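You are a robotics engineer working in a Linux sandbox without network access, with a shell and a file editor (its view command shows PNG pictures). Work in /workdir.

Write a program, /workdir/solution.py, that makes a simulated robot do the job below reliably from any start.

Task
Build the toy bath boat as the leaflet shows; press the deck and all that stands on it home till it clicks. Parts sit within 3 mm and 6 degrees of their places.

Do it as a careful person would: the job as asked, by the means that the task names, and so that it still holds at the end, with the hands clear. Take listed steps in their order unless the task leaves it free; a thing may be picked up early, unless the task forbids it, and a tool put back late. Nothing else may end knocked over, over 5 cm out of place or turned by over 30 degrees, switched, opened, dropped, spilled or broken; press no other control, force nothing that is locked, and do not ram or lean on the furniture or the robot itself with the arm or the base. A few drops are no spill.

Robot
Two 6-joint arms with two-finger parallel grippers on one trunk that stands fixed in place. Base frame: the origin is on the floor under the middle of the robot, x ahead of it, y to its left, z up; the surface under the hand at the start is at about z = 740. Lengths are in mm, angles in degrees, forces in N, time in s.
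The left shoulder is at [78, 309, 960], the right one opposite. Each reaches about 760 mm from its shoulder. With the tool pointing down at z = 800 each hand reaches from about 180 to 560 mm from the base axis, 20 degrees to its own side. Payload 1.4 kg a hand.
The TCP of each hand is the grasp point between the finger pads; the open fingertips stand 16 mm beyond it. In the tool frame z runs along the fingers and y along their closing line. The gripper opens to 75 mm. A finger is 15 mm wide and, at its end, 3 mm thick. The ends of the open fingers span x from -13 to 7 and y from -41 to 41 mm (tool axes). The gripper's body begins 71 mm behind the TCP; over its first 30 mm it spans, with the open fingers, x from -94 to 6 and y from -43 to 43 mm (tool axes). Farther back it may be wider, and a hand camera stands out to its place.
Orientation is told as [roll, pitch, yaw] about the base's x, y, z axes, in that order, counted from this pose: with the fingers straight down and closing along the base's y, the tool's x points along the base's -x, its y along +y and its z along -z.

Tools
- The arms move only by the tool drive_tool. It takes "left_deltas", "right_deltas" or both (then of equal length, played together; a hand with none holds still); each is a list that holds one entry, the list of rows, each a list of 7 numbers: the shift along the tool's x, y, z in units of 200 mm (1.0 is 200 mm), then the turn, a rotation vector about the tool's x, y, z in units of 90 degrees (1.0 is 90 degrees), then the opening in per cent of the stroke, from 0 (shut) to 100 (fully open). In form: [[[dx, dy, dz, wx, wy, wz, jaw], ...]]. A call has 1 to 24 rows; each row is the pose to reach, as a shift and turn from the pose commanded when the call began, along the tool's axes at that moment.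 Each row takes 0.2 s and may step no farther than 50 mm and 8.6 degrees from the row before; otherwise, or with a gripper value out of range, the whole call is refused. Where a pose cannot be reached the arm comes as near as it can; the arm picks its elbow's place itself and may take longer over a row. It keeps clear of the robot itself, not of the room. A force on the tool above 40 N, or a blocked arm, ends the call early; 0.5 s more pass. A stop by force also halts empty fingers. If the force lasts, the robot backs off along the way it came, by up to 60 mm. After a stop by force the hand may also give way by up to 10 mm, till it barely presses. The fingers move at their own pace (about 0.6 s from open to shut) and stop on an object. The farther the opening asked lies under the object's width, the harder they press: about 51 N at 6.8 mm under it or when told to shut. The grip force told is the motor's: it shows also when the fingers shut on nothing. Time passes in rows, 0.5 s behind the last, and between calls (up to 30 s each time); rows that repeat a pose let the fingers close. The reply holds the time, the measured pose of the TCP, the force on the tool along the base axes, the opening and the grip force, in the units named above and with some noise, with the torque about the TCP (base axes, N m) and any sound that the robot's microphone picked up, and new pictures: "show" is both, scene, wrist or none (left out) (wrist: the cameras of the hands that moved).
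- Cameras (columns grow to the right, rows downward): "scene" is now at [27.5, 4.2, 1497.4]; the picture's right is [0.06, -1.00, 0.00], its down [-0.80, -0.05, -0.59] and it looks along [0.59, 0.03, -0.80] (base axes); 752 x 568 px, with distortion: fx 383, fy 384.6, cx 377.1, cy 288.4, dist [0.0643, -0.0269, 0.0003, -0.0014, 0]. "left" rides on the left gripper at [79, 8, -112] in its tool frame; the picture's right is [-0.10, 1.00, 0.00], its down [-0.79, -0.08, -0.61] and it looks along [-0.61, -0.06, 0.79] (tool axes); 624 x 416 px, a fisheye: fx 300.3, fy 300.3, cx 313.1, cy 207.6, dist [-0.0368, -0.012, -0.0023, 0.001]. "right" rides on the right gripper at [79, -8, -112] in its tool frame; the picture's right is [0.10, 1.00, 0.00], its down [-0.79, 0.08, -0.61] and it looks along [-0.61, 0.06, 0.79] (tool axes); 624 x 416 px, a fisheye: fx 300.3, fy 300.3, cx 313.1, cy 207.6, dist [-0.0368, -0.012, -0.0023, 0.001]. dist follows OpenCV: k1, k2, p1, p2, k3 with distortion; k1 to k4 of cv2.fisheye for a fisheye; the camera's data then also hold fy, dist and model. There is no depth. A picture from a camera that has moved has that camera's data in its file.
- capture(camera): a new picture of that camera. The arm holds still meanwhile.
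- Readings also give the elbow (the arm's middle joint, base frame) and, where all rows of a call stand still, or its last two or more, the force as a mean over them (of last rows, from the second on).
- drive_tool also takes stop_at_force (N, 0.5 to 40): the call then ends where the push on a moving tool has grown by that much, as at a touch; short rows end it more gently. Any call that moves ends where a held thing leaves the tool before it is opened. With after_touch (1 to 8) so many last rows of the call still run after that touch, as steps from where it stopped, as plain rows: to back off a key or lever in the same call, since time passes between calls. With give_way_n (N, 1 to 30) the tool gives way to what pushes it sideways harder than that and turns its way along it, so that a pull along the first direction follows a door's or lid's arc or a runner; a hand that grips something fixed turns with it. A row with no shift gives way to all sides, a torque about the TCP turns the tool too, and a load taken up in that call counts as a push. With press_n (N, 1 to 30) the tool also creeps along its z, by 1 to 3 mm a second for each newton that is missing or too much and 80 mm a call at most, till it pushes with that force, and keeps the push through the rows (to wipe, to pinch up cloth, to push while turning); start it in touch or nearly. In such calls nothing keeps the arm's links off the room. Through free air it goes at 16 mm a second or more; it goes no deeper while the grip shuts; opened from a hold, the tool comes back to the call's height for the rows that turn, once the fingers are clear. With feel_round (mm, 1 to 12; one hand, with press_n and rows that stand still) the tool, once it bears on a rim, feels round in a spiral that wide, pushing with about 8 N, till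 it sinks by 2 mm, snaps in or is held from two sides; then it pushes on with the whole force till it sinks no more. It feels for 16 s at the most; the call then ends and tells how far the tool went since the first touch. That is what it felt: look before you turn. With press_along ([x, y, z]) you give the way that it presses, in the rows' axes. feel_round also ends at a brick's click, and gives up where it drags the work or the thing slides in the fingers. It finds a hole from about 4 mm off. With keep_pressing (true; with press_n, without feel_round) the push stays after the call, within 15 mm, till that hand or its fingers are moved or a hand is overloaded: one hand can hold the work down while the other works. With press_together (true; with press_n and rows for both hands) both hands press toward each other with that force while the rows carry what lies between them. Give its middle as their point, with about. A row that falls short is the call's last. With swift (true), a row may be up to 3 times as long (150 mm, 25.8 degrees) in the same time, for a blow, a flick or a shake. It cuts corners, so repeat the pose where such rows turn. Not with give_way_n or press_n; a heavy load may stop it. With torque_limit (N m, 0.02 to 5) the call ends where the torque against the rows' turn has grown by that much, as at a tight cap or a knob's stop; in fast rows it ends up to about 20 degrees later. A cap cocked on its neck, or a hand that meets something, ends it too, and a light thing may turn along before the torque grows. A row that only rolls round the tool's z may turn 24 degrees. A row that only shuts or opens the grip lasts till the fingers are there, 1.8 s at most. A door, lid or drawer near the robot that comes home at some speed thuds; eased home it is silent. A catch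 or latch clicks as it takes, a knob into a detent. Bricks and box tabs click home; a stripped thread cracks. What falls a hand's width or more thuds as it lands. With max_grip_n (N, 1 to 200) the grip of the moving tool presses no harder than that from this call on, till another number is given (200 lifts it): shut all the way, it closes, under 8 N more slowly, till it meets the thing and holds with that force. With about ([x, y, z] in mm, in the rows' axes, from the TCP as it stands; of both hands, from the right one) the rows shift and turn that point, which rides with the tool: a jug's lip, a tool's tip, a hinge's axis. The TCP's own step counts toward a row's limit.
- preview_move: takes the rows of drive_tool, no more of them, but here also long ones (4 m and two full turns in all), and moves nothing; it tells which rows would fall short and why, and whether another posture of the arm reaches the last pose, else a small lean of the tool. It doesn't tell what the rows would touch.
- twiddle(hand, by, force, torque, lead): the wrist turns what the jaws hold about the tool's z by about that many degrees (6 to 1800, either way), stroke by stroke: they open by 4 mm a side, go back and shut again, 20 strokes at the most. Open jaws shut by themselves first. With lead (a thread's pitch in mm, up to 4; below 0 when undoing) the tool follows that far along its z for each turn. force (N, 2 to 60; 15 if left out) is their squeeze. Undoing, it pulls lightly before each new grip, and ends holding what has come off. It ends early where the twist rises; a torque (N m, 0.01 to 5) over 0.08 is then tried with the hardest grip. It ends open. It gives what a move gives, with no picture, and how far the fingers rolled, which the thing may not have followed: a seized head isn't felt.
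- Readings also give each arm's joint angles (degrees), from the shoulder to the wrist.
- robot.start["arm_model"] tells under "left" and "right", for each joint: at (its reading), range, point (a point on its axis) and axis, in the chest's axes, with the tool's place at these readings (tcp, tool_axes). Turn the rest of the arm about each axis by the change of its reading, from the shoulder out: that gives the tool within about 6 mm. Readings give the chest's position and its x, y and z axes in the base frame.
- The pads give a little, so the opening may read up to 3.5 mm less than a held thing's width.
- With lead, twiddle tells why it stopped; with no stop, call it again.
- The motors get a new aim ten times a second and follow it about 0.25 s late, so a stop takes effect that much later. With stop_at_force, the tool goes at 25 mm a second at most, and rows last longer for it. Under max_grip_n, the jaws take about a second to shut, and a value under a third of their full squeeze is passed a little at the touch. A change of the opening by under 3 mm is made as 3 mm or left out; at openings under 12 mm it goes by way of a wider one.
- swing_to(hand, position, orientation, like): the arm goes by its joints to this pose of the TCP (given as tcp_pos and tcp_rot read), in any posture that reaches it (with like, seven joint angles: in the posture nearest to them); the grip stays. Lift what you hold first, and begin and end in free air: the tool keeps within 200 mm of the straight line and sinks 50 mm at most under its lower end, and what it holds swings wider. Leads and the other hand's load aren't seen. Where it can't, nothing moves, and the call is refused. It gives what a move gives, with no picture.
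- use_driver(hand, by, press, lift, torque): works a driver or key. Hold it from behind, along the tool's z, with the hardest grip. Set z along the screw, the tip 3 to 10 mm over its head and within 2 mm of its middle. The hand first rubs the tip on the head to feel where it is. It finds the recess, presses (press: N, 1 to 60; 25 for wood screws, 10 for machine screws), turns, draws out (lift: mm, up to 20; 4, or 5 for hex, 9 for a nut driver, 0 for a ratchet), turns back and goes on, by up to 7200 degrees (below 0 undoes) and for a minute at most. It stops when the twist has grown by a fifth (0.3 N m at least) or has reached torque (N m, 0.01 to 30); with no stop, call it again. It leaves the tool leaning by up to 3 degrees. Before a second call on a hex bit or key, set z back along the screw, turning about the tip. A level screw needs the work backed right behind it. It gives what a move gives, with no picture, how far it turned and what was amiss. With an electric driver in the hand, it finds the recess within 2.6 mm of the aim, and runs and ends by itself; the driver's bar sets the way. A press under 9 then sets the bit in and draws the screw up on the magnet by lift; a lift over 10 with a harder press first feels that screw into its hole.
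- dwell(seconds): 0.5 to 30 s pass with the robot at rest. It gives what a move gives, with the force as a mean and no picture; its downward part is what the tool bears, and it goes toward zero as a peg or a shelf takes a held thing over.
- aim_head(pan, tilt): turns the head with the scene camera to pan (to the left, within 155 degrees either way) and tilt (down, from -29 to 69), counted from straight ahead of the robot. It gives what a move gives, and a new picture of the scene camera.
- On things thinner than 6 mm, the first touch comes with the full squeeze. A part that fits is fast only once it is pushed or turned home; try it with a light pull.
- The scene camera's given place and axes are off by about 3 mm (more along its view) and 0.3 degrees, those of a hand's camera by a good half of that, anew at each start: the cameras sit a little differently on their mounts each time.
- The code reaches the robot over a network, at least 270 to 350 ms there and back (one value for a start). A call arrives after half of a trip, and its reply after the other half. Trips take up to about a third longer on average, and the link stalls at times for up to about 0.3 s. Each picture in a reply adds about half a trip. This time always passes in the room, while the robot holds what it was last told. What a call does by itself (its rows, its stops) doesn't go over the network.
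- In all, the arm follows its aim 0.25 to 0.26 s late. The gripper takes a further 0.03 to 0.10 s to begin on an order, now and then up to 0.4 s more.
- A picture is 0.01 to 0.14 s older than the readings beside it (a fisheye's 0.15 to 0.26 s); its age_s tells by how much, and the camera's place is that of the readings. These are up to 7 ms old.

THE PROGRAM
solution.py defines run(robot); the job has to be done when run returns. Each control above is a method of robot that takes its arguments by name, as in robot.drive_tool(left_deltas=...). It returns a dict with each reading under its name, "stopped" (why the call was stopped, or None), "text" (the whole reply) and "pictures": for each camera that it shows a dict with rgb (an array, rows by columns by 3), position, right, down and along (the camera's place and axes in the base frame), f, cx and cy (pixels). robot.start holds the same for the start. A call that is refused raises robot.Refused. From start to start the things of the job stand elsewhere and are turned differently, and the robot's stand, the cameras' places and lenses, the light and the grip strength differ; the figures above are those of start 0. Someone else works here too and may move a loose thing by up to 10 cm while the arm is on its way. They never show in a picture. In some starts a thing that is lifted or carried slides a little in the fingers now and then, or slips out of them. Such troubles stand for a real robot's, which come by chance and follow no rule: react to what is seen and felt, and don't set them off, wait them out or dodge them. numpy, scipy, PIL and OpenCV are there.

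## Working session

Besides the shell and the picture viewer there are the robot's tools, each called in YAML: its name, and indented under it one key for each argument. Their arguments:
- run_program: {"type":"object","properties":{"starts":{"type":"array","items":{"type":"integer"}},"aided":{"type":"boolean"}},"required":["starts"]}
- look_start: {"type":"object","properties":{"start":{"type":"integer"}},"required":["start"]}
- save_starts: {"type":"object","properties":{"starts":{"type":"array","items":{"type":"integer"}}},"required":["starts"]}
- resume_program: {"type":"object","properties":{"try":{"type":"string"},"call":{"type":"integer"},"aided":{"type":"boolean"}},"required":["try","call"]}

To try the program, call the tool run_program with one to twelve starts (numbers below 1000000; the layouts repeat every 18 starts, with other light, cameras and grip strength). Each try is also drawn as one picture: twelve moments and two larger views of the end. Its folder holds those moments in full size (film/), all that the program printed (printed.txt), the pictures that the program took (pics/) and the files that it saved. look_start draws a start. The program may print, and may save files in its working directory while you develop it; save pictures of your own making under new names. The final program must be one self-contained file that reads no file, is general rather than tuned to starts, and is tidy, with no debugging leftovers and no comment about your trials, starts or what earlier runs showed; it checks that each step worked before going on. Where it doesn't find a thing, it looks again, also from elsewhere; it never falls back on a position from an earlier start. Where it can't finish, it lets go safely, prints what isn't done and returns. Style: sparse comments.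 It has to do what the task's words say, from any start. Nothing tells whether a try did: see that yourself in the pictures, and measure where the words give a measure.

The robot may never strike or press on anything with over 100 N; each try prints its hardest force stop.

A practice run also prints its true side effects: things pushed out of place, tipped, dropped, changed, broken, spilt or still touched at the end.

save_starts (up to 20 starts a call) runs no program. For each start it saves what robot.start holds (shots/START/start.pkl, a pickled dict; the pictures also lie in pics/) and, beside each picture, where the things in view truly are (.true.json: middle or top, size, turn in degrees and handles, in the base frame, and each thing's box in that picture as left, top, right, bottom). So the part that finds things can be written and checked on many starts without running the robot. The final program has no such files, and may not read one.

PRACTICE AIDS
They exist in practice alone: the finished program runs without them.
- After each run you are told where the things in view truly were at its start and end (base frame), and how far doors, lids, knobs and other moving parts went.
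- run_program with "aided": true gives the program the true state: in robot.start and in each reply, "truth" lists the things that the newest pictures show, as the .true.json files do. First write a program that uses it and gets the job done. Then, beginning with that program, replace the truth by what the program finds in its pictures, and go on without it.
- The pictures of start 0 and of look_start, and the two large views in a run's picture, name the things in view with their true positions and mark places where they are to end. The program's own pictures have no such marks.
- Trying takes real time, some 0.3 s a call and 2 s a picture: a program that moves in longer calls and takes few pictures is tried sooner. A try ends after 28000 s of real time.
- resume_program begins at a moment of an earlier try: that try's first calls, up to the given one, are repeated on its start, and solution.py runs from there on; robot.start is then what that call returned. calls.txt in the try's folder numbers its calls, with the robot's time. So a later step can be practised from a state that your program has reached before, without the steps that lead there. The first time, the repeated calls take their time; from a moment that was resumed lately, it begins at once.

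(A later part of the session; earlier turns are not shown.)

```bash
cd /workdir && cat src/f_* src/g_*
```

```text
# ---------------------------------------------------------------- finding parts

Sighting = collections.namedtuple("Sighting", "score T")
OPPONENTS = np.array([[1, -1, 0] / np.sqrt(2), [1, 1, -2] / np.sqrt(6)], np.float32).T


def hue_and_saturation(rgb):
    c = rgb @ OPPONENTS
    return np.degrees(np.arctan2(c[..., 1], c[..., 0])), np.linalg.norm(c, axis=-1) / (rgb.mean(-1) + 0.1)


def likeness(relative):
    """For each paint, on faces that look up and on those that don't, how much each pixel is like it, from -1 to 1."""
    hue, saturation = hue_and_saturation(relative)
    light, grey = relative.mean(-1), ramp(saturation, 0.3, 0.16)
    bright, dark = grey * ramp(light, 1.03, 1.2), ramp(light, 0.8, 0.52)
    maps = {}
    for paint, colour in COLOURS.items():
        own_hue, own_saturation = hue_and_saturation(np.array(colour))
        maps[paint] = [ramp(saturation / (own_saturation + 1e-6), 0.15, 0.6) * ramp(np.abs(wrap(hue - own_hue)), 24, 12)] * 2
    maps["table"] = [grey * ramp(light, 0.4, 0.55) * ramp(light, 1.3, 1.15)] * 2
    maps["white"] = [bright, (bright + grey * ramp(light, 0.5, 0.7)) / 2]
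    maps["steel"] = [0.65 * grey * ramp(light, 0.75, 0.95), grey * ramp(light, 0.95, 0.75) * ramp(light, 0.3, 0.45)]
    maps["black"], maps["glass"] = [grey * dark] * 2, [0.5 + dark / 2] * 2
    return [(2 * m - 1).astype(np.float32) for paint in PAINTS for m in maps[paint]]


def grid(centre, stride, half):
    steps = np.arange(-half, half + 1) * stride
    return (np.stack(np.meshgrid(steps, steps), -1) + centre).astype(np.float32)


def sample(image, uv):
    return cv2.remap(image.astype(np.float32), uv, None, cv2.INTER_LINEAR)


def beside(template, stride):
    """How many pixels each cell of a template lies outside its shape."""
    return cv2.distanceTransform((template < 0).astype(np.uint8), cv2.DIST_L2, 3) * stride


class Finder:
    """Finds a part in what the known ones leave unexplained of a picture: first by its colours, then by its edges."""

    def __init__(self, view, known, kind, shape):
        self.view, self.known, self.kind, self.shape = copy.copy(view), known, kind, shape
        self.view.frame = Frame(view.frame.world())
        uv = np.stack(np.meshgrid(np.arange(0, view.size[0], 2), np.arange(0, view.size[1], 2)), -1).reshape(-1, 2) + 0.5
        X = view.on_level(uv, TABLE)
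        depth, paint, _ = view.cast(known, uv)
        self.table = self._mask((X[:, 0] > 190) & (np.hypot(X[:, 0] - 60, np.abs(X[:, 1]) - 300) < 830) & (np.abs(X[:, 1]) < 760), 0)
        self.free = ~self._mask(np.isfinite(view.cast(view.blockers, uv)[0]) | ~view.shows(uv), 4)
        self.relative = view.image / self._bare_table(self.free & self.table & ~self._mask(np.isfinite(depth), 2))
        maps = likeness(self.relative)
        for k in np.unique(paint[np.isfinite(depth)]):
            explained = (np.maximum(maps[2 * k], maps[2 * k + 1]) > -0.7) | (self.relative.mean(-1) < 0.3)
            self.free &= ~(self._mask(paint == k, 2 if view.lens.fisheye else 1) & explained)
        self.maps = [m * self.free for m in maps]

    def _mask(self, cells, grow):
        mask = cv2.resize(cells.reshape(self.view.size[1] // 2, -1).astype(np.uint8), tuple(self.view.size), interpolation=cv2.INTER_NEAREST)
        return cv2.dilate(mask, np.ones((2 * grow + 1,) * 2, np.uint8)) > 0

    def _bare_table(self, clear):
        """The picture as it would be with nothing on the table: its light, shade and tint."""
        image, clear = self.view.image[::4, ::4], clear[::4, ::4]
        bare = np.ones_like(image)
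        for blur, tolerance in ((25, 0.45), (14, 0.25), (8, 0.14)):
            relative = image / bare
            weight = (clear & (np.abs(relative.mean(-1) - 1) < tolerance) & (hue_and_saturation(relative)[1] < 0.13)).astype(np.float32)
            total = cv2.GaussianBlur(image * weight[..., None], (0, 0), blur) + 0.02 * bare
            bare = total / (cv2.GaussianBlur(weight, (0, 0), blur)[..., None] + 0.02)
        return cv2.resize(bare, tuple(self.view.size))

    def _scale(self, X):
        return self.view.lens.f[0] / np.linalg.norm(X - self.view.frame.base[:3, 3]) * (1 if self.view.lens.fisheye else 1.1)

    def _render(self, T, rays):
        """Which of the maps each ray should agree with (-1 beside the shape), and the surface's normal."""
        eye = inv(T) @ self.view.frame.base
        depth, paint, normal = self.shape.cast(eye[:3, 3], rays.reshape(-1, 3) @ eye[:3, :3].T)
        normal = normal @ T[:3, :3].T
        return np.where(np.isfinite(depth), 2 * paint + (normal[:, 2] < 0.6), -1).reshape(rays.shape[:2]), normal.reshape(rays.shape)

    def _patch(self, T, cells):
        """A grid of pixels round the shape, and its step."""
        middle = apply(T, self.shape.middle)
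        radius = self.shape.radius * self._scale(middle)
        stride = max(radius / cells, 0.6)
        return grid(self.view.project(middle), stride, int((1.3 * radius + 6) / stride)), stride

    def seeds(self):
        """The middles of the patches that have the part's main colour and about its size."""
        paint = self.shape.paints[np.argmax(self.shape.balls[:, 3] * (self.shape.paints != STEEL))]
        marks = (self.maps[2 * paint + (paint == STEEL)] > 0.1) & self.table
        _, _, stats, centres = cv2.connectedComponentsWithStats(marks.astype(np.uint8))
        seeds = []
        for area, centre in zip(stats[1:, 4], centres[1:]):
            share = area / self._scale(self.view.on_level(centre, TABLE + 10)) ** 2 / self.shape.area
            if 0.07 < share < 3 and area > 5:
                seeds.append((abs(np.log(share / 0.7)), centre))
        return [centre for _, centre in sorted(seeds, key=lambda seed: seed[0])[:8]]

    def slide(self, turns, centre, cells, play):
        """For each way of lying, the place near a pixel where the shape covers most of its colours; the best first."""
        shape, view = self.shape, self.view
        radius = shape.radius * self._scale(view.on_level(centre, TABLE + 10))
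        stride = max(radius / cells, 0.8)
        half, play = int(1.3 * radius / stride) + 1, int(play * radius / stride) + 2
        rays, window = view.lens.rays(grid(centre, stride, half)), grid(centre, stride, half + play)
        maps = functools.lru_cache(None)(lambda k: sample(cv2.blur(self.maps[k], (int(stride) // 2 * 2 + 1,) * 2), window))
        results = []
        for R in turns:
            level = apply(resting(shape, R, np.zeros(2)), shape.middle)[2]
            template = self._render(resting(shape, R, view.on_level(centre, level)), rays)[0]
            total = sum(cv2.matchTemplate(maps(k), (template == k).astype(np.float32), cv2.TM_CCORR) for k in np.unique(template) if k >= 0)
            if np.ndim(total):
                v, u = np.unravel_index(total.argmax(), total.shape)
                results.append(Sighting(total.max(), resting(shape, R, view.on_level(centre + (np.array([u, v]) - play) * stride, level))))
        return sorted(results, key=lambda sighting: -sighting.score)

    def refine(self, T, reach=0):
        """Fits the edges from a rough pose, and rates the result by them, by its colours and by the bare table round it."""
        probe = Part(self.kind, Belief())
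        probe.shape, belief = self.shape, probe.frame.belief
        probe.lay(T, 4 + reach / 2, 8)
        outline, prior = Outline(self.view, probe, self.known), belief.x.copy()
        if reach and len(outline.points) >= 4:
            belief.slide([(outline, outline.search(reach, 1.0)[0])], prior)
        outline = belief.fit([(self.view, probe)], self.known, (4, 2.5, 2) if self.view.lens.fisheye else (2, 1.5), prior)[0][0]
        uv, stride = self._patch(probe.T, 35)
        template, free = self._render(probe.T, self.view.lens.rays(uv))[0], sample(self.free, uv) > 0.9
        inside, distance = (template >= 0) & free, beside(template, stride)
        rim = (distance > 1.5) & (distance < 3.5 + stride + self._scale(probe.middle)) & free
        if inside.sum() <= 0.3 * (template >= 0).sum():
            return Sighting(0.0, probe.T)
        fill = sum(sample(self.maps[k], uv)[inside & (template == k)].sum() for k in np.unique(template[inside])) / inside.sum()
        bare = sample(self.maps[0], uv)[rim].sum() / (rim.sum() + 1e-6)
        return Sighting(outline.support(0.7) * ramp(fill, -0.5, 0.5) * (0.25 + 0.75 * ramp(bare, -0.4, 0.8)), probe.T)

    def identify(self, centre, ways):
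        """The poses that the part may have near a pixel."""
        symmetry, turns = KINDS[self.kind].symmetry, []
        for R in ways:
            period = 360 if abs(R[2, 2]) < 0.99 else 360 // symmetry if symmetry else 1
            turns += [rot("z", a) @ R for a in range(0, period, 10)]
        rough, chosen = self.slide(turns, centre, 13, 0.9), []
        for score, T in rough:
            if len(chosen) < 5 and score > 0.75 * rough[0].score and all(apart(self.kind, T, other) > 25 for other in chosen):
                chosen.append(T)
        for spins in ((-8, -4, 0, 4, 8), (-2, -1, 0, 1, 2)):
            closer = [self.slide([rot("z", a) @ T[:3, :3] for a in spins], self.view.project(apply(T, self.shape.middle)), 28, 0.2) for T in chosen]
            chosen = [found[0].T for found in closer if found]
        return [self.refine(T) for T in chosen]

    def decide(self, sightings):
        """Of rival poses, the one that best explains the pixels where they differ, each under the light that suits it."""
        best = max(sightings, key=lambda sighting: sighting.score, default=Sighting(0.0, None))
        rivals = [best] + [s for s in sightings if s.score > 0.7 * best.score and apart(self.kind, s.T, best.T) > 25
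                           and np.linalg.norm(apply(s.T - best.T, self.shape.middle)) < self.shape.radius / 2]
        if len(rivals) < 2:
            return best
        uv, stride = self._patch(best.T, 70)
        rays, seen = self.view.lens.rays(uv), sample(self.relative, uv)
        drawn = [self._render(rival.T, rays) for rival in rivals]
        near = (np.min([beside(template, stride) for template, _ in drawn], 0) < 5) & (sample(self.free, uv) > 0.9)
        plain, models = np.dstack([np.ones(near.shape), (uv - uv.mean((0, 1))) / np.ptp(uv[..., 0])]), []
        for template, normal in drawn:
            terms = [(template // 2 == paint)[..., None] * np.dstack([plain, normal, normal[..., 2] ** 2]) for paint in np.unique(self.shape.paints)]
            terms.append((template < 0)[..., None] * np.dstack([plain, np.exp(-beside(template, stride) / 4)]))
            terms = cv2.GaussianBlur(np.dstack(terms).astype(np.float32), (0, 0), 1.1 / stride)[near]
            models.append(terms @ np.linalg.solve(terms.T @ terms + 0.05 * np.eye(terms.shape[1]), terms.T @ seen[near]))
        weight = np.var(models, 0).sum(1)
        return rivals[np.argmin([((model - seen[near]) ** 2).sum(1) @ weight / rival.score for model, rival in zip(models, rivals)])]


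# ---------------------------------------------------------------- moving and looking

LEAD = np.r_[9.0, 9.0, 12.0, np.radians([1.5, 1.5, 1.5])]
HOVER = 35.0


class Setback(Exception):
    """Something did not go as planned; the job takes stock and tries again."""


class Rig:
    def __init__(self, robot):
        self.robot, self.belief = robot, Belief()
        self.arms = [Arm(name, self.belief) for name in HANDS]
        self.head = Frame(np.eye(4), Frame(np.eye(4)), self.belief, self.belief.grow(spread(2, 2, 3.5, 0.3, 0.3, 0.3)))
        self.parts = [Part(kind, self.belief) for kind in ["hull"] + [step.kind for step in STEPS.values()] + ["board"]]
        self.hull, self.board = self.parts[0], self.parts[-1]
        self.clicks = 0
        self.note(robot.start)
        for arm in self.arms:
            arm.aim = arm.reading
            arm.mount.base = inv(arm.aim) @ camera_pose(robot.start["pictures"][arm.name])

    @property
    def known(self):
        return [part for part in self.parts if all(p.state != "lost" for p in self.parts if p.frame in part.frame.chain())]

    def carried(self, part):
        """A part and all that is fitted on it."""
        return [other for other in self.parts if part.frame in other.frame.chain()]

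    def note(self, reply):
        for arm in self.arms:
            arm.read(reading_pose(reply, arm.name))
            arm.width, arm.force = reply[arm.name + "_grip_width"], np.array(reply[arm.name + "_ft_force"])
        self.clicks += any(word in line for line in reply.get("text", "").splitlines() if "heard" in line for word in ("snap", "click"))

    def drive(self, arm, aims, mm=40.0, degrees=7.0):
        """Plays commanded poses, in steps of at most that size, and slowly enough for the joints' offsets to keep up."""
        path, offsets = [arm.aim], [arm.offsets(arm.nearest(T)) for T in [arm.aim] + aims]
        for aim, change in zip(aims, np.abs(np.diff(offsets, axis=0)).max(1)):
            path += between(path[-1], aim, mm, degrees, change / 0.65)
        for first in range(1, len(path), 24):
            steps = [inv(arm.aim) @ T for T in path[first:first + 24]]
            rows = [np.r_[T[:3, 3] / 200, np.degrees(rotvec(T[:3, :3])) / 90, arm.jaw / OPEN * 100].tolist() for T in steps]
            reply = self.robot.drive_tool(**{arm.name + "_deltas": [rows]}, max_grip_n=arm.squeeze, show="none")
            self.note(reply)
            arm.aim, arm.parked = path[first:first + 24][-1], False
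            if reply["stopped"] or "out of reach" in reply["text"]:
                arm.aim, arm.adrift = arm.reading, True
                raise Setback(f"the {arm.name} arm stopped: {reply['stopped'] or 'out of reach'}")

    def set_jaws(self, arm, width, squeeze=None):
        arm.jaw, arm.squeeze = min(width, OPEN), squeeze or arm.squeeze
        for _ in range(4):
            before = arm.width
            self.drive(arm, [arm.aim] * 3)
            if abs(arm.width - before) < 0.4 or abs(arm.width - arm.jaw) < 1.5:
                break

    def glide(self, arm, T, mm=15.0):
        """A short straight move to a true pose."""
        self.drive(arm, [arm.as_read(step) for step in between(arm.hand.T, T, mm, 5)], mm + 10)

    def lift(self, arm, height=HOVER):
        self.glide(arm, shifted(arm.hand.T, UP * height), 8)

    def settle(self, arm, T, tolerance=0.7, span=25.0, height=1.5, tries=8):
        """Corrects for the joints' friction until the tool, and what lies within span of it, is at T."""
        target = arm.as_read(T)
        for k in range(tries + 1):
            error = gap(target, arm.reading)
            miss = max(np.linalg.norm(error[:2]), abs(error[2]) * tolerance / height, np.linalg.norm(error[3:]) * span)
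            if miss < tolerance * (1 + 0.08 * k) or k == tries:
                return miss
            lead = gap(arm.aim, target)
            lead = np.clip(lead + 0.6 * error, -LEAD, LEAD) if k or (np.abs(lead) < LEAD).all() else np.zeros(6)
            self.drive(arm, [arm.forward(arm.nearest(nudge(target, lead)))])

    def lower(self, arm, T):
        """Goes straight down toward T until it is there or something holds the tool up."""
        target, stalls = arm.as_read(T), 0
        for _ in range(30):
            error, height = gap(target, arm.reading), arm.reading[2, 3]
            if -error[2] < 0.3 or stalls >= 2 and height - arm.aim[2, 3] > 9:
                return
            step = np.r_[0.5 * error[:2], -min(2.0, 1.2 - error[2]), 0.3 * error[3:]]
            self.drive(arm, [arm.forward(arm.nearest(nudge(arm.aim, step)))])
            stalls = stalls + 1 if height - arm.reading[2, 3] < 0.25 * -step[2] else 0

    def press(self, arm, force):
        self.drive(arm, [arm.pushing(arm.reading, -UP * force)] * 2, 6, 2)

    def room(self, arm, T, limit, width=None, load=None, without=()):
        """The gap, up to the limit, between the arm with its hand at T and its load (shape, pose in the hand) and the parts."""
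        movers = [(arm.shape(width), T)] + ([(load[0], T @ load[1])] if load else [])
        limit, forearm = min(limit, platform_gap(T) - 8), arm.forearm(T)
        for part in self.known:
            if part.state != "held" and part not in without:
                there = part.T
                limit = part.shape.distance(apply(inv(there), forearm), limit + 42) - 42
                for shape, place in movers:
                    limit = clearance(shape, place, part.shape, there, limit)
        return limit

    def raised(self, arm, T, height, load):
        points = arm.shape().extremes if load is None else np.r_[arm.shape().extremes, apply(load[1], load[0].extremes)]
        for _ in range(2):
            T = arm.forward(arm.nearest(shifted(T, UP * max(0.0, TABLE + height - apply(T, points)[:, 2].min()))))
        return T

    def travel(self, arm, goal):
        """With the other arm aside, goes up, across by the joints and down, as low as the parts allow."""
        for other in self.arms:
            if other is not arm:
                self.park(other)
        self._travel(arm, goal)

    def _travel(self, arm, goal):
        load = (arm.load.shape, arm.load.frame.T) if arm.load else None
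        routes = []
        for height in (45, 80, 125, 175, 210):
            qa, qb = (arm.nearest(self.raised(arm, T, height, load)) for T in (arm.hand.T, goal))
            n = int(np.ceil(np.abs((qb - qa) * [1.6, 1.4, 1, 1, 1, 1]).max() / 6 + 1e-6))
            over = [self.raised(arm, arm.forward(qa + (qb - qa) * k / n), height, load) for k in range(n + 1)]
            up, down = between(arm.hand.T, over[0], 25, 5), between(over[-1], goal, 25, 5)
            room = min(min(self.room(arm, T, 18, load=load) for T in over), min(self.room(arm, T, 2, load=load) for T in up + down) + 16)
            routes.append((room, up + over[1:] + down))
            if room >= 17.9:
                break
        self.drive(arm, [arm.as_read(T) for T in max(routes, key=lambda route: route[0])[1]], 48, 7.4)

    def park(self, arm):
        if not arm.parked:
            self._travel(arm, pose((200, 520 * arm.side, 985), rot("z", 58 * arm.side) @ TOOL_DOWN))
            if arm.adrift:
                # After a stop only an absolute move tells again which pose is commanded.
                turned = Rotation.from_matrix(arm.aim[:3, :3] @ TOOL_DOWN).as_euler("xyz", degrees=True)
                self.note(self.robot.swing_to(hand=arm.name, position=arm.aim[:3, 3].tolist(), orientation=turned.tolist()))
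            arm.parked, arm.adrift = True, False

    def view(self, arm=None):
        """A new picture from an arm's camera, or from the head's."""
        camera = arm.name if arm else "scene"
        picture = self.robot.capture(camera=camera)["pictures"][camera]
        if arm:
            arm.read(camera_pose(picture) @ inv(arm.mount.base))
        else:
            self.head.parent.base = camera_pose(picture)
        return View(picture, arm.mount if arm else self.head, [Body(a.shape(), a.hand) for a in self.arms])

    def calibrate_mount(self, arm):
        """Finds the camera's place on the hand from the outline of the open fingers."""
        view = self.view(arm)
        view.blockers = []
        _, self.belief.P = self.belief.fit([(view, Body(gripper(round(arm.width, 1), arm.side, False), arm.hand))], reaches=(10, 6, 4, 2, 2))

    def match(self, view, parts=None):
        """Fits parts to a picture; each one's support then tells whether it was where expected (None: not in sight)."""
        belief, bodies, close = self.belief, self.known, view.lens.fisheye
        prior, eye = belief.x.copy(), view.frame.world()[:3, 3]
        for part in parts or bodies:
            part.support = None
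        outlines = [Outline(view, part, bodies) for part in parts or bodies if not close or np.linalg.norm(part.middle - eye) < 600]
        outlines = [outline for outline in outlines if outline.trust.sum() >= 5]
        shifts = []
        for outline in outlines:
            reach = min(3 * belief.doubt(view, outline.body) + 3, 45)
            shift, score = outline.search(reach, 2.0 if reach > 12 else 1.0)
            if score > (0.4 if outline.trust.mean() > 0.7 else 0.2):
                shifts.append((outline, shift))
        if shifts:
            belief.slide(shifts, prior)
        seen = [outline.body for outline in outlines]
        for reaches in ((5, 3) if close else (2.5, 2), (2,)):
            if seen:
                outlines, P = belief.fit([(view, part) for part in seen], bodies, reaches, prior)
                for outline in outlines:
                    outline.body.support = outline.support()
                seen = [part for part in seen if part.support > SEEN]
        if seen:
            belief.P = P
        else:
            belief.x = prior

    def look(self, arm):
        """Takes in a picture of a hand's camera, minding that its load may have slid."""
        view, part, belief = self.view(arm), arm.load, self.belief
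        if part:
            x, P, before = belief.x.copy(), belief.P.copy(), part.frame.T
            A = lever(before[:3, 3] - part.grasp.pad)
            slide = A @ spread(1.5, 0.1, 3, 0.3, 5, 0.3) @ A.T
            part.frame.loosen(slide)
            self.match(view, [part])
            moved = np.linalg.norm(apply(part.frame.T - before, part.shape.extremes), axis=1).max()
            belief.x, belief.P = x, P
            if moved > 1.3:
                part.frame.loosen(slide)
        self.match(view)
```

```bash
cd /workdir && cat src/h_* src/i_*
```

```text
# ---------------------------------------------------------------- planning

# A move of one part: the arm, its grasp, how far the jaws open at either end, where the part goes and what that costs.
Move = collections.namedtuple("Move", "arm grasp opening release goal cost", defaults=[0.0])
DETOUR = 1.5
SPOTS = np.array([(x, y) for x in range(270, 500, 40) for y in range(-400, 401, 40)], float)
# A part that is let go leaning this much still comes to stand.
ASLANT = [rot(axis, degrees) for axis in "xy" for degrees in (8, -8)]


def slant(T):
    """What tool poses cost for leaning, above all sideways."""
    return 2 * (1 + T[..., 2, 2]) + 12 * T[..., 2, 1] ** 2


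def lowest(arm, T, width):
    """How high over the table the hand is at one or many poses; its body counts as lower than its fingertips."""
    points = arm.shape(width).extremes
    return (T[..., 2, :3] @ points.T + T[..., 2, 3:] - np.where(points[:, 2] < -20, 5.0, 0.0)).min(-1) - TABLE


def cheaper(direct, roundabout):
    return roundabout if not direct or roundabout and roundabout.cost + DETOUR < direct.cost else direct


class Planner:
    def __init__(self, rig):
        self.rig = rig

    def others(self, part):
        carried = self.rig.carried(part)
        return [other for other in self.rig.known if other not in carried]

    def opening(self, arm, part, place, g, extras=(12.0, 7.0)):
        """How far the jaws can be open round a part lying at place, on the way down and up; None if there is no room."""
        T, grazing = place @ g.T, g.pad in CORNERS
        way = [shifted(T, UP * up) for up in (0, 10, 22, HOVER)]
        if not arm.reaches(T, way[2]) or clearance(arm.shape(g.hold.width + 2.5), T, part.shape, place, 1.0) < 0.1:
            return None
        for extra in (6.0,) if grazing else extras:
            width = min(g.hold.width + extra, OPEN)
            if (lowest(arm, T, width) > (-1.0 if grazing else 0.2)
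                    and all(clearance(arm.shape(width), step, part.shape, place, 1.0) > 0.3 for step in way)
                    and all(self.rig.room(arm, step, 2.0, width, without=self.rig.carried(part)) > 0.9 for step in way)):
                return width
        return None

    def fitting(self, part, seat):
        """The move that takes an upright part straight to its place on the boat, or None."""
        options = []
        for arm in self.rig.arms:
            for g in fitting_grasps(part.kind):
                there = g.cost + arm.strain(seat @ g.T)
                options += [(there + arm.strain(part.T @ alike @ g.T), arm, g, alike) for alike in likenesses(part.kind)]
        for cost, arm, g, alike in sorted(options, key=lambda option: option[0]):
            if not np.isfinite(cost):
                break
            turned = g._replace(T=alike @ g.T)
            opening = self.opening(arm, part, part.T, turned)
            release = opening and self.opening(arm, part, seat, g, (8.0, 5.0))
            if release:
                return Move(arm, turned, opening, release, seat @ inv(alike))
        return None

    def fitting_strain(self, kind, places, seat):
        """For many upright places of a part, what its best grasp for the boat would cost there."""
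        best = np.full(len(places), np.inf)
        for arm in self.rig.arms:
            for g in fitting_grasps(kind):
                there = g.cost + arm.strain(seat @ g.T)
                for alike in likenesses(kind)[::1 if KINDS[kind].symmetry else 3] if np.isfinite(there) else ():
                    best = np.minimum(best, there + arm.strain(places @ (alike @ g.T)))
        return best

    def shared_grasps(self, arm, part, *places):
        """What each grasp costs for keeping clear of the table with the part lying in all these ways."""
        _, Ts, costs = all_grasps(part.kind)
        for place in places:
            costs = costs + np.where(lowest(arm, place @ Ts, 14) < -1, np.inf, slant(place @ Ts))
        return costs

    def righting_strain(self, part, places):
        """For many places of a part lying one way, what the best grasp that could stand it up would cost there."""
        grasps, best = all_grasps(part.kind)[0], np.full(len(places), np.inf)
        for arm in self.rig.arms:
            costs = np.min([self.shared_grasps(arm, part, places[0], resting(part.shape, R, np.zeros(2))) + 3 * (R[2, 2] < 1)
                            for R in [np.eye(3)] + ASLANT], 0)
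            usable = (k for k in np.argsort(costs)[:min(300, np.isfinite(costs).sum())]
                      if clearance(arm.shape(grasps[k].hold.width + 2.5), grasps[k].T, part.shape, np.eye(4), 1.0) > 0.1)
            for k in itertools.islice(usable, 12):
                best = np.minimum(best, costs[k] + arm.strain(places @ grasps[k].T))
        return best

    def places(self, part, R, keep_off):
        """Resting poses at the free spots of the table, turned every way about the vertical, and what they cost."""
        taken = np.concatenate([apply(other.T, other.shape.probes[::5])[:, :2] for other in self.others(part)] + [keep_off])
        room = np.linalg.norm(SPOTS[:, None] - taken, axis=2).min(1) - part.shape.radius
        costs = np.maximum(0, 1 - room / 90) * 2 + np.linalg.norm(SPOTS - part.middle[:2], axis=1) / 400
        free = np.flatnonzero(room > min(25, np.sort(room)[-8]))
        free = free[np.argsort(costs[free])[:45]]
        turns = [resting(part.shape, rot("z", a) @ R, np.zeros(2)) for a in range(0, 360, 15)]
        return np.array([shifted(T, np.r_[spot, 0]) for spot in SPOTS[free] for T in turns]), np.repeat(costs[free], len(turns))

    def put_down(self, arm, part, g, places, costs):
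        """The cheapest of these resting poses for a part in a grasp: its cost, the jaws' opening there and the pose."""
        costs = costs + arm.strain(places @ g.T)
        for k in np.argsort(costs)[:6]:
            if np.isfinite(costs[k]) and all(clearance(part.shape, places[k], other.shape, other.T, 12) >= 12 for other in self.others(part)):
                release = self.opening(arm, part, places[k], g)
                if release:
                    return costs[k], release, places[k]
        return np.inf, None, None

    def transfer(self, part, places, costs):
        """The cheapest move that takes a part to one of these resting poses, or None."""
        places, costs = places[np.isfinite(costs)], costs[np.isfinite(costs)]
        if not len(places):
            return None
        grasps, Ts, _ = all_grasps(part.kind)
        options = []
        for arm in self.rig.arms:
            cost = self.shared_grasps(arm, part, part.T, places[0]) + arm.strain(part.T @ Ts)
            options += [(cost[k], arm, grasps[k]) for k in np.flatnonzero(np.isfinite(cost))]
        least, best, tested = np.inf, None, 0
        for cost, arm, g in sorted(options, key=lambda option: option[0]):
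            if cost + costs.min() >= least or tested > (40 if best else 400):
                break
            if cost + (costs + arm.strain(places @ g.T)).min() < least:
                opening, tested = self.opening(arm, part, part.T, g), tested + 1
                total, release, goal = self.put_down(arm, part, g, places, cost + costs) if opening else (np.inf, None, None)
                if total < least:
                    least, best = total, Move(arm, g, opening, release, goal, total)
        return best

    def standing(self, part, seat, keep_off):
        """The cheapest move that stands a part up within easy reach, or None."""
        strain = self.fitting_strain(part.kind, self.places(part, np.eye(3), keep_off)[0], seat)
        for R in [np.eye(3)] + ASLANT * (not part.upright):
            places, costs = self.places(part, R, keep_off)
            move = self.transfer(part, places, costs + strain + 3 * (R[2, 2] < 1))
            if move:
                return move
        return None

    def sequel(self, part, place, seat, keep_off):
        """What it would cost to stand a part up from another place."""
        base, part.frame.base = part.frame.base, place @ inv(part.T) @ part.frame.base
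        move = self.standing(part, seat, keep_off)
        part.frame.base = base
        return move.cost if move else 25.0

    def shifting(self, part, seat, keep_off):
        """The cheapest move that lays a part where it can well be stood up, with the cost of both; or None."""
        moves = []
        for R in sorted(rests(part.kind), key=lambda R: angle(R[2], part.T[2, :3]))[:1 if part.upright else None]:
            places, costs = self.places(part, R, keep_off)
            hoped = self.righting_strain(part, places)
            while len(moves) < 8 and (move := self.transfer(part, places, costs + hoped)):
                distance = np.linalg.norm(apply(move.goal, part.shape.middle) - places[:, :3] @ np.r_[part.shape.middle, 1], axis=1)
                distance += 150 * np.linalg.norm(places[:, :3, :3] - move.goal[:3, :3], axis=(1, 2))
                excess = self.sequel(part, move.goal, seat, keep_off) - hoped[distance.argmin()]
                moves.append(move._replace(cost=move.cost + excess))
                if excess < 2.5:
                    return min(moves, key=lambda move: move.cost)
                costs = costs + 4.0 * (distance < 90)
        return min(moves, key=lambda move: move.cost, default=None)

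    def staging(self, part, seat, keep_off):
        move = self.standing(part, seat, keep_off)
        if move and (part.upright or move.cost < 4 + DETOUR):
            return move
        return cheaper(move, self.shifting(part, seat, keep_off))

    def pull(self, part):
        """How to draw a part nearer with the back of a finger laid on it: the arm, the tool's pose there and the stroke."""
        probes, options = apply(part.T, part.shape.probes), []
        top = probes[:, 2].max()
        for arm in self.rig.arms:
            out, hand = unit((part.middle - arm.foot) * [1, 1, 0]), arm.shape(OPEN)
            tipping = probes[probes @ out < (probes @ out).min() + 0.45 * (probes[:, 2] - TABLE)]
            stroke = -out * max(40.0, 0.8 * part.shape.radius)
            for lean, roll, beyond in itertools.product((80, 72, 60, 48), (90, -90), (40, 28, 20, 12, 4)):
                R = rot("z", heading(out)) @ rot("y", -lean) @ TOOL_DOWN @ rot("z", roll)
                tip = np.array([0.4, -np.sign(R[2, 1]) * (OPEN / 2 + 3), FINGERTIP])
                T = pose(np.r_[(part.middle + out * beyond)[:2], top + 14] - R @ tip, R)
                if not arm.reaches(shifted(T, out * 4)):
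                    continue
                while (drop := clearance(hand, T, part.shape, part.T, 8.0)) > 0.3 and lowest(arm, T, OPEN) > 0:
                    T = shifted(T, -UP * max(drop, 0.5))
                way = [shifted(T, UP * HOVER), T, shifted(T, stroke / 2), shifted(T, stroke)]
                if lowest(arm, T, OPEN) > 1 and hand.distance(apply(inv(T), tipping), 2.0) > 1 and arm.reaches(*way):
                    room = min(self.rig.room(arm, step, 8.0, OPEN, without=[part]) for step in way)
                    options += [((80 - lean) / 12 - beyond / 20 + arm.strain(T) / 3 - room / 4, arm, T, stroke)] * bool(room > 3)
        return min(options, key=lambda option: option[0])[1:] if options else None

    def lookouts(self, point, radius=0.0, without=()):
        """Poses from which a hand's camera has a point close and clear before it, the best first, each from another side."""
        options, sights = [], []
        for arm, swing, lean, back in itertools.product(self.rig.arms, (0, -40, 40), (-15, 0, 15, 30, 45), (0, 45, 90, 150)):
            R = rot("z", heading(point - arm.foot) + swing) @ rot("y", -lean) @ TOOL_DOWN
            T = pose(point - R[:, 2] * (70 + 0.7 * radius + back), R)
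            cost = arm.strain(T) + abs(swing) / 60 + abs(lean) / 40 + back / 40 + 1.0 * arm.parked
            if np.isfinite(cost) and lowest(arm, T, OPEN) > 35:
                options.append((cost, arm, T))
        for _, arm, T in sorted(options, key=lambda option: option[0]):
            eye = apply(T, arm.mount.T[:3, 3])
            line = np.linspace(point, eye, 40)
            hidden = any(part.shape.distance(apply(inv(part.T), line), 12) < 12 for part in self.rig.known if part not in without)
            if not hidden and all(angle(eye - point, sight) > 18 for sight in sights) and arm.reaches(T) and self.rig.room(arm, T, 20, OPEN) > 19:
                sights.append(eye - point)
                yield arm, T


# ---------------------------------------------------------------- keeping track of the parts

SEARCH_ORDER = ("hull", "deck", "board", "mast", "cabin", "axle", "wheelhouse", "roof", "stack", "ring", "pennant", "beacon", "bollard", "ballast")
SWEEP = [(x, y, TABLE) for x, ys in ((620, (420, 140, -140, -420)), (370, (-520, -260, 0, 260, 520))) for y in ys]
FOUND = 0.3


class Scout:
    def __init__(self, rig, planner):
        self.rig, self.planner, self.mirages = rig, planner, []

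    def finder(self, view, part):
        solids = [(apply(inv(part.T) @ other.T, points), paint) for other in self.rig.carried(part) for points, paint in other.shape.solids]
        return Finder(view, self.rig.known, part.kind, Shape(solids) if len(solids) > len(part.shape.solids) else part.shape)

    def gather(self, view):
        """Looks in a picture for the parts that are lost."""
        rig = self.rig
        for part in sorted((part for part in rig.parts if part.state == "lost"), key=lambda part: SEARCH_ORDER.index(part.kind)):
            finder = self.finder(view, part)
            sightings = [finder.decide(finder.identify(seed, part.ways)) for seed in finder.seeds() if part.kind != "mast" or part.fallen]
            if part.kind == "mast" and rig.board.state != "lost":
                sightings += [finder.refine(rig.board.T @ pose(peg), 3) for peg in MAST_PEGS]

            def merit(sighting):
                return sighting.score / 2 ** sum(kind == part.kind and np.linalg.norm(sighting.T[:3, 3] - p) < 30 for kind, p in self.mirages)

            best = max((sighting for sighting in sightings if sighting.score > FOUND), key=merit, default=None)
            if best:
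                part.lay(best.T, 8, 6)
                rig.match(view, [part])

    def overview(self):
        """With the arms aside, checks from above that the parts are where they are thought to be, and looks for those that aren't."""
        rig = self.rig
        for arm in rig.arms:
            rig.park(arm)
        view, loose = rig.view(), [part for part in rig.known if part.state == "loose"]
        x, P = rig.belief.x.copy(), rig.belief.P.copy()
        for part in loose:
            part.frame.loosen(on_table(1.5, 2))
        rig.match(view)
        rig.belief.x, rig.belief.P = x, P
        for part in loose:
            if part.support is not None and part.support < (0.2 if part.kind in ("ballast", "mast") else 0.4):
                part.state = "lost"
        self.gather(view)

    def find(self, kind):
        """The loose parts of a kind; where the head sees none, the hands' cameras search the table."""
        rig = self.rig
        self.overview()
        for spot in SWEEP * 2 + [None]:
            parts = [part for part in rig.known if part.kind == kind and part.state == "loose"]
            if parts:
                return parts
            for arm, T in itertools.islice(self.planner.lookouts(np.array(spot), 110), 1) if spot else ():
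                view = self.visit(arm, T)
                rig.match(view)
                self.gather(view)
            for part in rig.parts:
                part.fallen |= part.state == "lost" and spot == SWEEP[-1]
        raise Setback(f"no {kind} is in sight")

    def visit(self, arm, T):
        arm.jaw = OPEN
        self.rig.travel(arm, T)
        return self.rig.view(arm)

    def inspect(self, part):
        """Makes sure from close by where a part is and which way round."""
        rig = self.rig
        for arm, T in itertools.islice(self.planner.lookouts(part.middle, part.shape.radius, rig.carried(part) + [rig.board]), 2):
            view, before, middle = self.visit(arm, T), part.T, part.middle
            part.state = "lost"
            rig.match(view)
            finder = self.finder(view, part)
            guesses = [before, pose(middle, rot("z", 180)) @ pose(-middle) @ before]
            sightings = [finder.refine(guess, 10) for guess in guesses]
            best = finder.decide(sightings + (finder.identify(view.project(middle), part.ways) if part.kind != "mast" or part.fallen else []))
            part.state = "loose"
            if best.score > FOUND:
                if apart(part.kind, best.T, before) < 4 and np.linalg.norm(apply(best.T, finder.shape.middle) - middle) < 6:
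                    part.frame.loosen(on_table(1.5, 2))
                else:
                    part.lay(best.T, 8, 6)
                return rig.match(view, [part])
        self.mirages.append((part.kind, part.T[:3, 3]))
        part.state = "lost"
        raise Setback(f"the {part.kind} is not where it seemed")
```

```bash
cd /workdir && cat src/j_*; cat dev/spy.py; cat build.py
```

```text
# ---------------------------------------------------------------- the job

SITES = [(328, y) for y in (0, 50, -50, 100, -100, 150, -150, 200, -200)]
BERTH = np.array([(x, y) for x in range(-115, 116, 10) for y in range(-45, 46, 15)], float)
# How freely a fitted part lies in its place.
PLAY = collections.defaultdict(lambda: spread(0.25, 0.25, 0.3, 0.3, 0.3, 0.5), {
    "ballast": spread(0.7, 0.7, 0.3, 0.3, 0.3, 2), "axle": spread(0.8, 1.5, 0.3, 0.3, 8, 1.5), "ring": spread(0.6, 0.6, 0.3, 0.5, 0.5, 1),
    "mast": spread(0.25, 0.25, 0.3, 0.5, 0.5, 0.5), "pennant": spread(0.25, 0.25, 0.3, 0.5, 0.5, 4)})
OFFSETS = ((0, 0), (0, 0), (1.2, 0), (-1.2, 0), (0, 1.2), (0, -1.2))
GIVE = 0.15


class Job:
    def __init__(self, robot):
        self.rig = Rig(robot)
        self.planner = Planner(self.rig)
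        self.scout = Scout(self.rig, self.planner)
        self.fitted, self.site, self.shaken = {}, None, False

    def seat(self, name):
        return self.fitted[STEPS[name].on].T @ pose(STEPS[name].place)

    def berth(self):
        """The strip of table that the boat and the fingers beside it need."""
        return apply(self.rig.hull.T if self.fitted else self.site, np.c_[BERTH, np.zeros(len(BERTH))])[:, :2]

    def prepare(self):
        """Finds the parts and, from how each hand's camera sees them, the errors of the arms."""
        rig = self.rig
        for arm in rig.arms:
            rig.calibrate_mount(arm)
        rig.note(rig.robot.aim_head(pan=0, tilt=56))
        self.scout.overview()
        for arm in rig.arms:
            rig.look(arm)
            rig.travel(arm, pose((330, 250 * arm.side, 930), TOOL_DOWN))
            rig.look(arm)

    def sight(self, arm, part):
        self.rig.look(arm)
        if part.support is not None and part.support < SEEN:
            raise Setback(f"the {part.kind} is not where it was")

    def pick(self, part, move):
        rig, arm, g = self.rig, move.arm, move.grasp
        grazing = g.pad in CORNERS

        def tool(height):
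            return shifted(part.T @ g.T, UP * height)

        arm.jaw = max(move.opening, 50)
        rig.travel(arm, tool(HOVER))
        part.frame.loosen(on_table(1.0, 1.5))
        self.sight(arm, part)
        arm.jaw = move.opening
        rig.glide(arm, tool(18))
        rig.settle(arm, tool(18), 1.5, tries=2)
        self.sight(arm, part)
        rig.glide(arm, tool(4 if grazing else 1.5), 6)
        rig.settle(arm, tool(3 if grazing else 0), 0.8, height=0.8)
        if grazing:
            rig.lower(arm, tool(-1.5))
        before = part.T
        rig.set_jaws(arm, 0.0, GENTLE if grazing else FIRM)
        if not -5 < arm.width - g.hold.width < 2:
            rig.set_jaws(arm, move.opening)
            raise Setback(f"the jaws missed the {part.kind}")
        inside, round_hold = inv(g.T), g.hold.axis is None
        A, play = lever(inside[:3, 3] - g.pad), spread(2, 0.3, 2, 0.7, 2.5, 0.7)
        play[3:, 3:] += np.outer(inside[:3, 2], inside[:3, 2]) * np.radians(8 * round_hold) ** 2
        part.frame.reset(inside, A @ play @ A.T, arm.hand)
        part.state, part.grasp, part.origin, arm.load = "held", g, apply(before, part.shape.middle), part
        rig.belief.tie(part.frame, before, spread(2.5, 2.5, 0.3, 0.6, 0.6, 3 if round_hold else 6))
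        rig.match(rig.view(arm))
        rig.lift(arm)

    def put(self, part, move):
        rig, arm = self.rig, move.arm

        def tool(height):
            return shifted(move.goal, UP * height) @ inv(part.frame.T)

        rig.travel(arm, tool(25))
        rig.look(arm)
        rig.glide(arm, tool(4), 6)
        rig.settle(arm, tool(2.5), 1.5, part.shape.radius, tries=4)
        rig.lower(arm, tool(-2))
        rig.set_jaws(arm, move.release)
        arm.load = None
        part.lay(resting(part.shape, part.shape.toppled(part.T[:3, :3]), part.middle), 1.5, 3)
        rig.lift(arm)
        rig.look(arm)

    def carry(self, part, move):
        self.pick(part, move)
        self.put(part, move)

    def drag(self, part, arm, T, stroke):
        rig, touch = self.rig, inv(part.T) @ T
        arm.jaw = OPEN
        rig.travel(arm, shifted(T, UP * HOVER))
        self.sight(arm, part)
        rig.glide(arm, shifted(part.T @ touch, UP * 8), 6)
        rig.settle(arm, shifted(part.T @ touch, UP * 5), 1.5, 60, tries=4)
        rig.lower(arm, shifted(part.T @ touch, -UP * 3))
        start = arm.hand.T
        rig.drive(arm, [arm.pushing(arm.as_read(step), -UP * 2.0) for step in [start] + between(start, shifted(start, stroke), 4, 5)])
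        rig.lift(arm)
        part.state = "lost"
        self.scout.overview()
        if part.state == "lost":
            raise Setback(f"the {part.kind} is out of sight")

    def stage(self, part, seat):
        """Brings a part a step nearer to standing upright within easy reach."""
        planner, berth = self.planner, self.berth()
        move = planner.staging(part, seat, berth)
        if move:
            return self.carry(part, move)
        pull = min(np.linalg.norm((part.middle - arm.foot)[:2]) for arm in self.rig.arms) > 480 and planner.pull(part)
        if pull:
            return self.drag(part, *pull)
        neighbours = [other for other in planner.others(part) if other.state == "loose" and other not in (self.rig.board, *self.fitted.values())]
        for other in sorted(neighbours, key=lambda other: clearance(part.shape, part.T, other.shape, other.T, 150))[:3]:
            self.scout.inspect(other)
            move = planner.staging(other, seat, np.r_[berth, part.middle[:2] + BERTH])
            if move:
                return self.carry(other, move)
        raise Setback(f"there is no way to take the {part.kind}")

    def moor(self):
        """Sets the hull down where both arms can work on it, bow toward the robot."""
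        rig, hull = self.rig, self.scout.find("hull")[0]

        def in_the_way(part, margin):
            return np.linalg.norm(self.berth()[:, None] - apply(part.T, part.shape.probes[::5])[:, :2], axis=2).min() < margin

        for site in SITES:
            self.site = pose((*site, TABLE), rot("z", 180))
            if rig.board.state == "lost" or not in_the_way(rig.board, 45):
                break
        for part in self.planner.others(hull):
            for _ in range(3):
                if part is not rig.board and part.state == "loose" and in_the_way(part, 20):
                    self.scout.inspect(part)
                    self.stage(part, self.site @ pose((0, 0, 60)))
        for _ in range(8):
            self.scout.inspect(hull)
            if hull.upright and np.linalg.norm(apply(hull.T - self.site, hull.shape.extremes), axis=1).max() < 15:
                self.fitted["hull"] = hull
                return
            move = self.planner.transfer(hull, self.site[None], np.zeros(1))
            if move and hull.origin is None:
                move = cheaper(move, self.planner.staging(hull, self.site, self.berth()[:0]))
            if move:
                self.carry(hull, move)
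            else:
                self.stage(hull, self.site)
        raise Setback("the hull does not get to its place")

    def push_home(self, arm, step, height):
        """Presses harder and harder; tells whether the part went home."""
        rig, clicks = self.rig, self.rig.clicks
        rig.lower(arm, shifted(arm.hand.T, -UP * (height() + 1.5)))
        for force in (6, 12, 18, 24, 30, 35, 39) if step.clicks else (4, 8):
            if rig.clicks > clicks or force > 12 and height() + GIVE * abs(arm.force[2]) > max(4.0, step.entry - 2.5):
                break
            rig.press(arm, force)
        down = height() + GIVE * abs(arm.force[2]) < 2.5
        rig.press(arm, 1.0)
        return rig.clicks > clicks if step.clicks else down

    def fit(self, name, part, move):
        rig, arm, step = self.rig, move.arm, STEPS[name]
        alike = inv(self.seat(name)) @ move.goal

        def tool(height, x=0.0, y=0.0):
            return self.seat(name) @ pose((x, y, height)) @ alike @ inv(part.frame.T)

        def height():
            return (inv(self.seat(name)) @ part.T)[2, 3]

        # The deck hides the hull from the hand that carries it, except from the side.
        asides = (55, -55) if name == "deck" else (0,)
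        rig.travel(arm, tool(step.entry + 24, 0, asides[0]))
        for x, y in OFFSETS:
            rig.hull.frame.loosen(on_table(1.0, 0.7))
            for aside in asides:
                rig.glide(arm, tool(step.entry + 24, 0, aside))
                self.sight(arm, rig.hull)
            rig.glide(arm, tool(step.entry + 20))
            rig.glide(arm, tool(step.entry + 5), 6)
            rig.settle(arm, tool(step.entry + 4), 1.0, tries=3)
            self.sight(arm, part)
            rig.settle(arm, tool(step.entry + 2.5, x, y), 0.5, max(25, part.shape.radius / 2), 1.0, 10)
            if self.push_home(arm, step, height):
                break
            rig.glide(arm, shifted(arm.hand.T, UP * (step.entry + 24 - height())), 6)
        else:
            raise Setback(f"the {name} does not go home")
        rig.set_jaws(arm, move.release)
        arm.load = None
        part.frame.reset(pose(step.place) @ alike, PLAY[part.kind], self.fitted[step.on].frame)
        part.state, self.fitted[name] = "fitted", part
        rig.hull.frame.loosen(on_table(1.5, 1.0))
        rig.lift(arm)
        rig.look(arm)

    def add(self, name):
        """Takes a step of the leaflet."""
        parts = self.scout.find(STEPS[name].kind)
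        if self.rig.hull.state == "lost":
            self.scout.find("hull")
        part = min(parts, key=lambda part: np.linalg.norm(part.middle - self.rig.hull.middle))
        for _ in range(8):
            self.scout.inspect(part)
            move = part.upright and self.planner.fitting(part, self.seat(name))
            if move:
                self.pick(part, move)
                return self.fit(name, part, move)
            self.stage(part, self.seat(name))
        raise Setback(f"the {name} does not come to stand within reach")

    def free_hands(self):
        """Sets down what a hand still holds and takes both hands off the work."""
        rig = self.rig
        for arm in rig.arms:
            part = arm.load
            if part and arm.width < part.grasp.hold.width - 4.5:
                part.lay(part.T, 10, 10)
                arm.load, part.state, part.fallen = None, "lost", True
            if not arm.parked:
                rig.lift(arm, 25)
            if arm.load:
                R = part.shape.toppled(part.T[:3, :3])
                _, release, goal = self.planner.put_down(arm, part, part.grasp, *self.planner.places(part, R, self.berth()))
                if not release:
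                    release, goal = part.grasp.hold.width + 7, resting(part.shape, R, part.origin)
                self.put(part, Move(arm, part.grasp, release, release, goal))
            rig.park(arm)

    def attempt(self, action, *arguments):
        for _ in range(6):
            try:
                if self.shaken:
                    self.free_hands()
                self.shaken = False
                action(*arguments)
                return True
            except (Setback, self.rig.robot.Refused) as trouble:
                print(f"Setback: {trouble}")
                self.shaken = True
        return False


def run(robot):
    job = Job(robot)
    if job.attempt(job.prepare) and job.attempt(job.moor):
        for name in STEPS:
            if not job.attempt(job.add, name):
                break
    job.attempt(job.free_hands)
    missing = [name for name in STEPS if name not in job.fitted]
    print("Not fitted: " + ", ".join(missing) if missing else "The boat is built.")
# development harness
import pickle,os,time
np.set_printoptions(precision=1,suppress=True,linewidth=190)
NAMES={'red boat hull':'hull','beige boat deck':'deck','white cabin':'cabin','blue wheelhouse':'wheelhouse','red roof':'roof','black bollard':'bollard','yellow smokestack':'stack','white mast':'mast','blue pennant':'pennant','orange life ring':'ring','green beacon':'beacon','steel ballast block':'ballast','green paddle axle':'axle'}
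LOG=None
def log(*a):
    global LOG
    if LOG is None: LOG=open('log.txt','w')
    print(*a,file=LOG,flush=True)
_print=print
def print(*a,**k):
    _print(*a,**k)
    if 'file' not in k: log('PRINT',*a)
class Spy:
    def __init__(s,robot): s.r=robot; s.start=robot.start; s.Refused=robot.Refused; s.n=0; s.truth=[]; s.pic=None; s.t=0; s.npic=0
    def __getattr__(s,k):
        def f(**kw):
            r=getattr(s.r,k)(**kw); s.n+=1; s.t=r.get('time_s',s.t)
            if r.get('pictures'): s.pic=list(r['pictures'].values())[0]; s.truth=r.get('truth',[]); s.npic=s.n
            ex=[l for l in r.get('text','').split('\n') if l and not l.startswith(('time_s','left_','right_','chest','head','left joints','right joints')) and k=='drive_tool']
            if ex or r.get('stopped'): log(f'   !! call {s.n}',r.get('stopped'),ex)
            return r
        return f
def spy_overlay(view,rgb,outlines,sc=2):
    im=cv2.resize(rgb,None,fx=sc,fy=sc,interpolation=cv2.INTER_CUBIC)
    for o in outlines:
        for p,w,er,tr in zip((view.project(o.place())+.5)*sc-.5,o.weight,o.errors(),o.trust):
            cv2.circle(im,tuple(np.round(p*16).astype(int)),13,(0,255,0) if w>0.3*tr and abs(er)<0.8 else (255,255,0) if w>0.3*tr else (255,0,255),-1,cv2.LINE_AA,4)
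    return im[::-1,::-1] if view.lens.fisheye else im
def spy_wrap(cls,name,after=None,before=None):
    f=getattr(cls,name)
    def g(self,*a,**k):
        if before: before(self,*a,**k)
        r=f(self,*a,**k)
        if after: after(self,r,*a,**k)
        return r
    setattr(cls,name,g)
def spy_true(s,p):
    t=[t for t in s.truth if NAMES.get(t['name'])==p.kind]
    if not t: return ''
    t=min(t,key=lambda t:np.linalg.norm(t['centre']-p.middle)); return f" true-est {t['centre']-p.middle} tilt {t['tilt']} yaw {t['yaw']}/{heading(p.T[:3,0]):.0f}"
def spy_match(rig,r,view,parts=None):
    s=rig.robot
    if parts and parts[0].state=='held': return
    os.makedirs('ov',exist_ok=True); known=rig.known
    cv2.imwrite(f'ov/{s.npic:04d}.jpg',spy_overlay(view,s.pic['rgb'],[Outline(view,p,known).match(2) for p in known if p.support is not None])[:,:,::-1],[1,85])
    if parts: log(f'  found {s.npic}',parts[0].kind,parts[0].middle,f'up {parts[0].T[2,:3]} support',parts[0].support and round(parts[0].support,2),spy_true(s,parts[0])); return
    txt=''
    for p in known:
        if p.state=='held': txt=f' held {gap(p.frame.T,inv(p.grasp.T))*[1,1,1,57,57,57]} sd{np.sqrt(np.diag(p.frame.cov()))*[1,1,1,57,57,57]}'+spy_true(s,p)
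    log(f'  look {s.npic} {"hand" if view.lens.fisheye else "scene"}',' '.join(f'{p.kind[:4]}{"*" if p.state=="held" else ""}={p.support:.1f}' for p in known if p.support is not None and (p.support<.5 or p.state=='held' or p.kind=='hull')),txt)
spy_wrap(Rig,'match',spy_match)
spy_wrap(Rig,'settle',lambda rig,r,*a,**k:log(f'  settle {rig.robot.n} miss {r:.1f}'))
SPY={}
def spy_state(arm):
    p=arm.load; name=SPY.get('name')
    return f"F{arm.force} lead{gap(arm.aim,arm.reading)[:3]} "+(f"at{gap(inv(SPY['job'].seat(name))@p.T@inv(SPY['alike']),np.eye(4))*[1,1,1,57,57,57]}" if name and p else '')
spy_wrap(Rig,'lower',lambda rig,r,arm,T:log(f'  lower {rig.robot.n} left {arm.hand.T[2,3]-T[2,3]:.1f}',spy_state(arm)))
spy_wrap(Rig,'press',lambda rig,r,arm,f:log(f'  press {rig.robot.n} {f}',spy_state(arm)))
def spy_pick(job,part,move):
    SPY['name']=None; T=part.T@move.grasp.T
    log(f'PICK {part.kind} call {job.rig.robot.n} t={job.rig.robot.t} {move.arm.name} at{part.middle} z-axis{T[:3,2]} q{move.arm.joints(T).round()} hold{move.grasp.hold.middle} pad{move.grasp.pad} open {move.opening} -> {move.goal[:3,3]} up{move.goal[2,:3]} q{move.arm.joints(move.goal@move.grasp.T).round()}')
spy_wrap(Job,'pick',lambda job,r,part,move:log(f'  width {move.arm.width}'),spy_pick)
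def spy_drag(job,part,arm,T,stroke): log(f'DRAG {part.kind} call {job.rig.robot.n} {arm.name} at{part.middle} tool{T[:3,3]} z-axis{T[:3,2]} q{arm.joints(T).round()} stroke{stroke}')
spy_wrap(Job,'drag',None,spy_drag)
def spy_fit(job,name,part,move): SPY.update(job=job,name=name,alike=inv(job.seat(name))@move.goal); log('FIT',name)
def spy_fitted(job,r,name,part,move): SPY['name']=None; log(f"DONE {name} support {part.support}",spy_true(job.rig.robot,part),'hull',spy_true(job.rig.robot,job.rig.hull))
spy_wrap(Job,'fit',spy_fitted,spy_fit)
spy_wrap(Scout,'inspect',None,lambda sc,part:log(f'INSPECT {part.kind} call {sc.rig.robot.n} {part.middle}'))
def truth_pose(t):
    n=NAMES[t['name']]; shape=SHAPES[n]
    R=rot('z',t['yaw']) if t['tilt']==0 else rot('z',t['yaw']+180)@rot('y',-90) if n!='pennant' else rot('z',t['yaw'])@rot('x',90)@rot('z',8.6)
    T=resting(shape,R,np.array(t['centre']))
    if n=='mast': T[2,3]+=10
    return T
_run=run
def run(robot):
    t=time.process_time(); _run(Spy(robot)); log('cpu',time.process_time()-t)
import glob,sys
s=''.join(open(f).read() for f in sorted(glob.glob('/workdir/src/[a-z]_*.py')))
for a in sys.argv[1:]: s+='\n\n'+(open(f'/workdir/dev/{a}.py').read() if '=' not in a else a)
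open('/workdir/solution.py','w').write(s); compile(s,'s','exec'); print(len(s.split('\n')),'lines')
```

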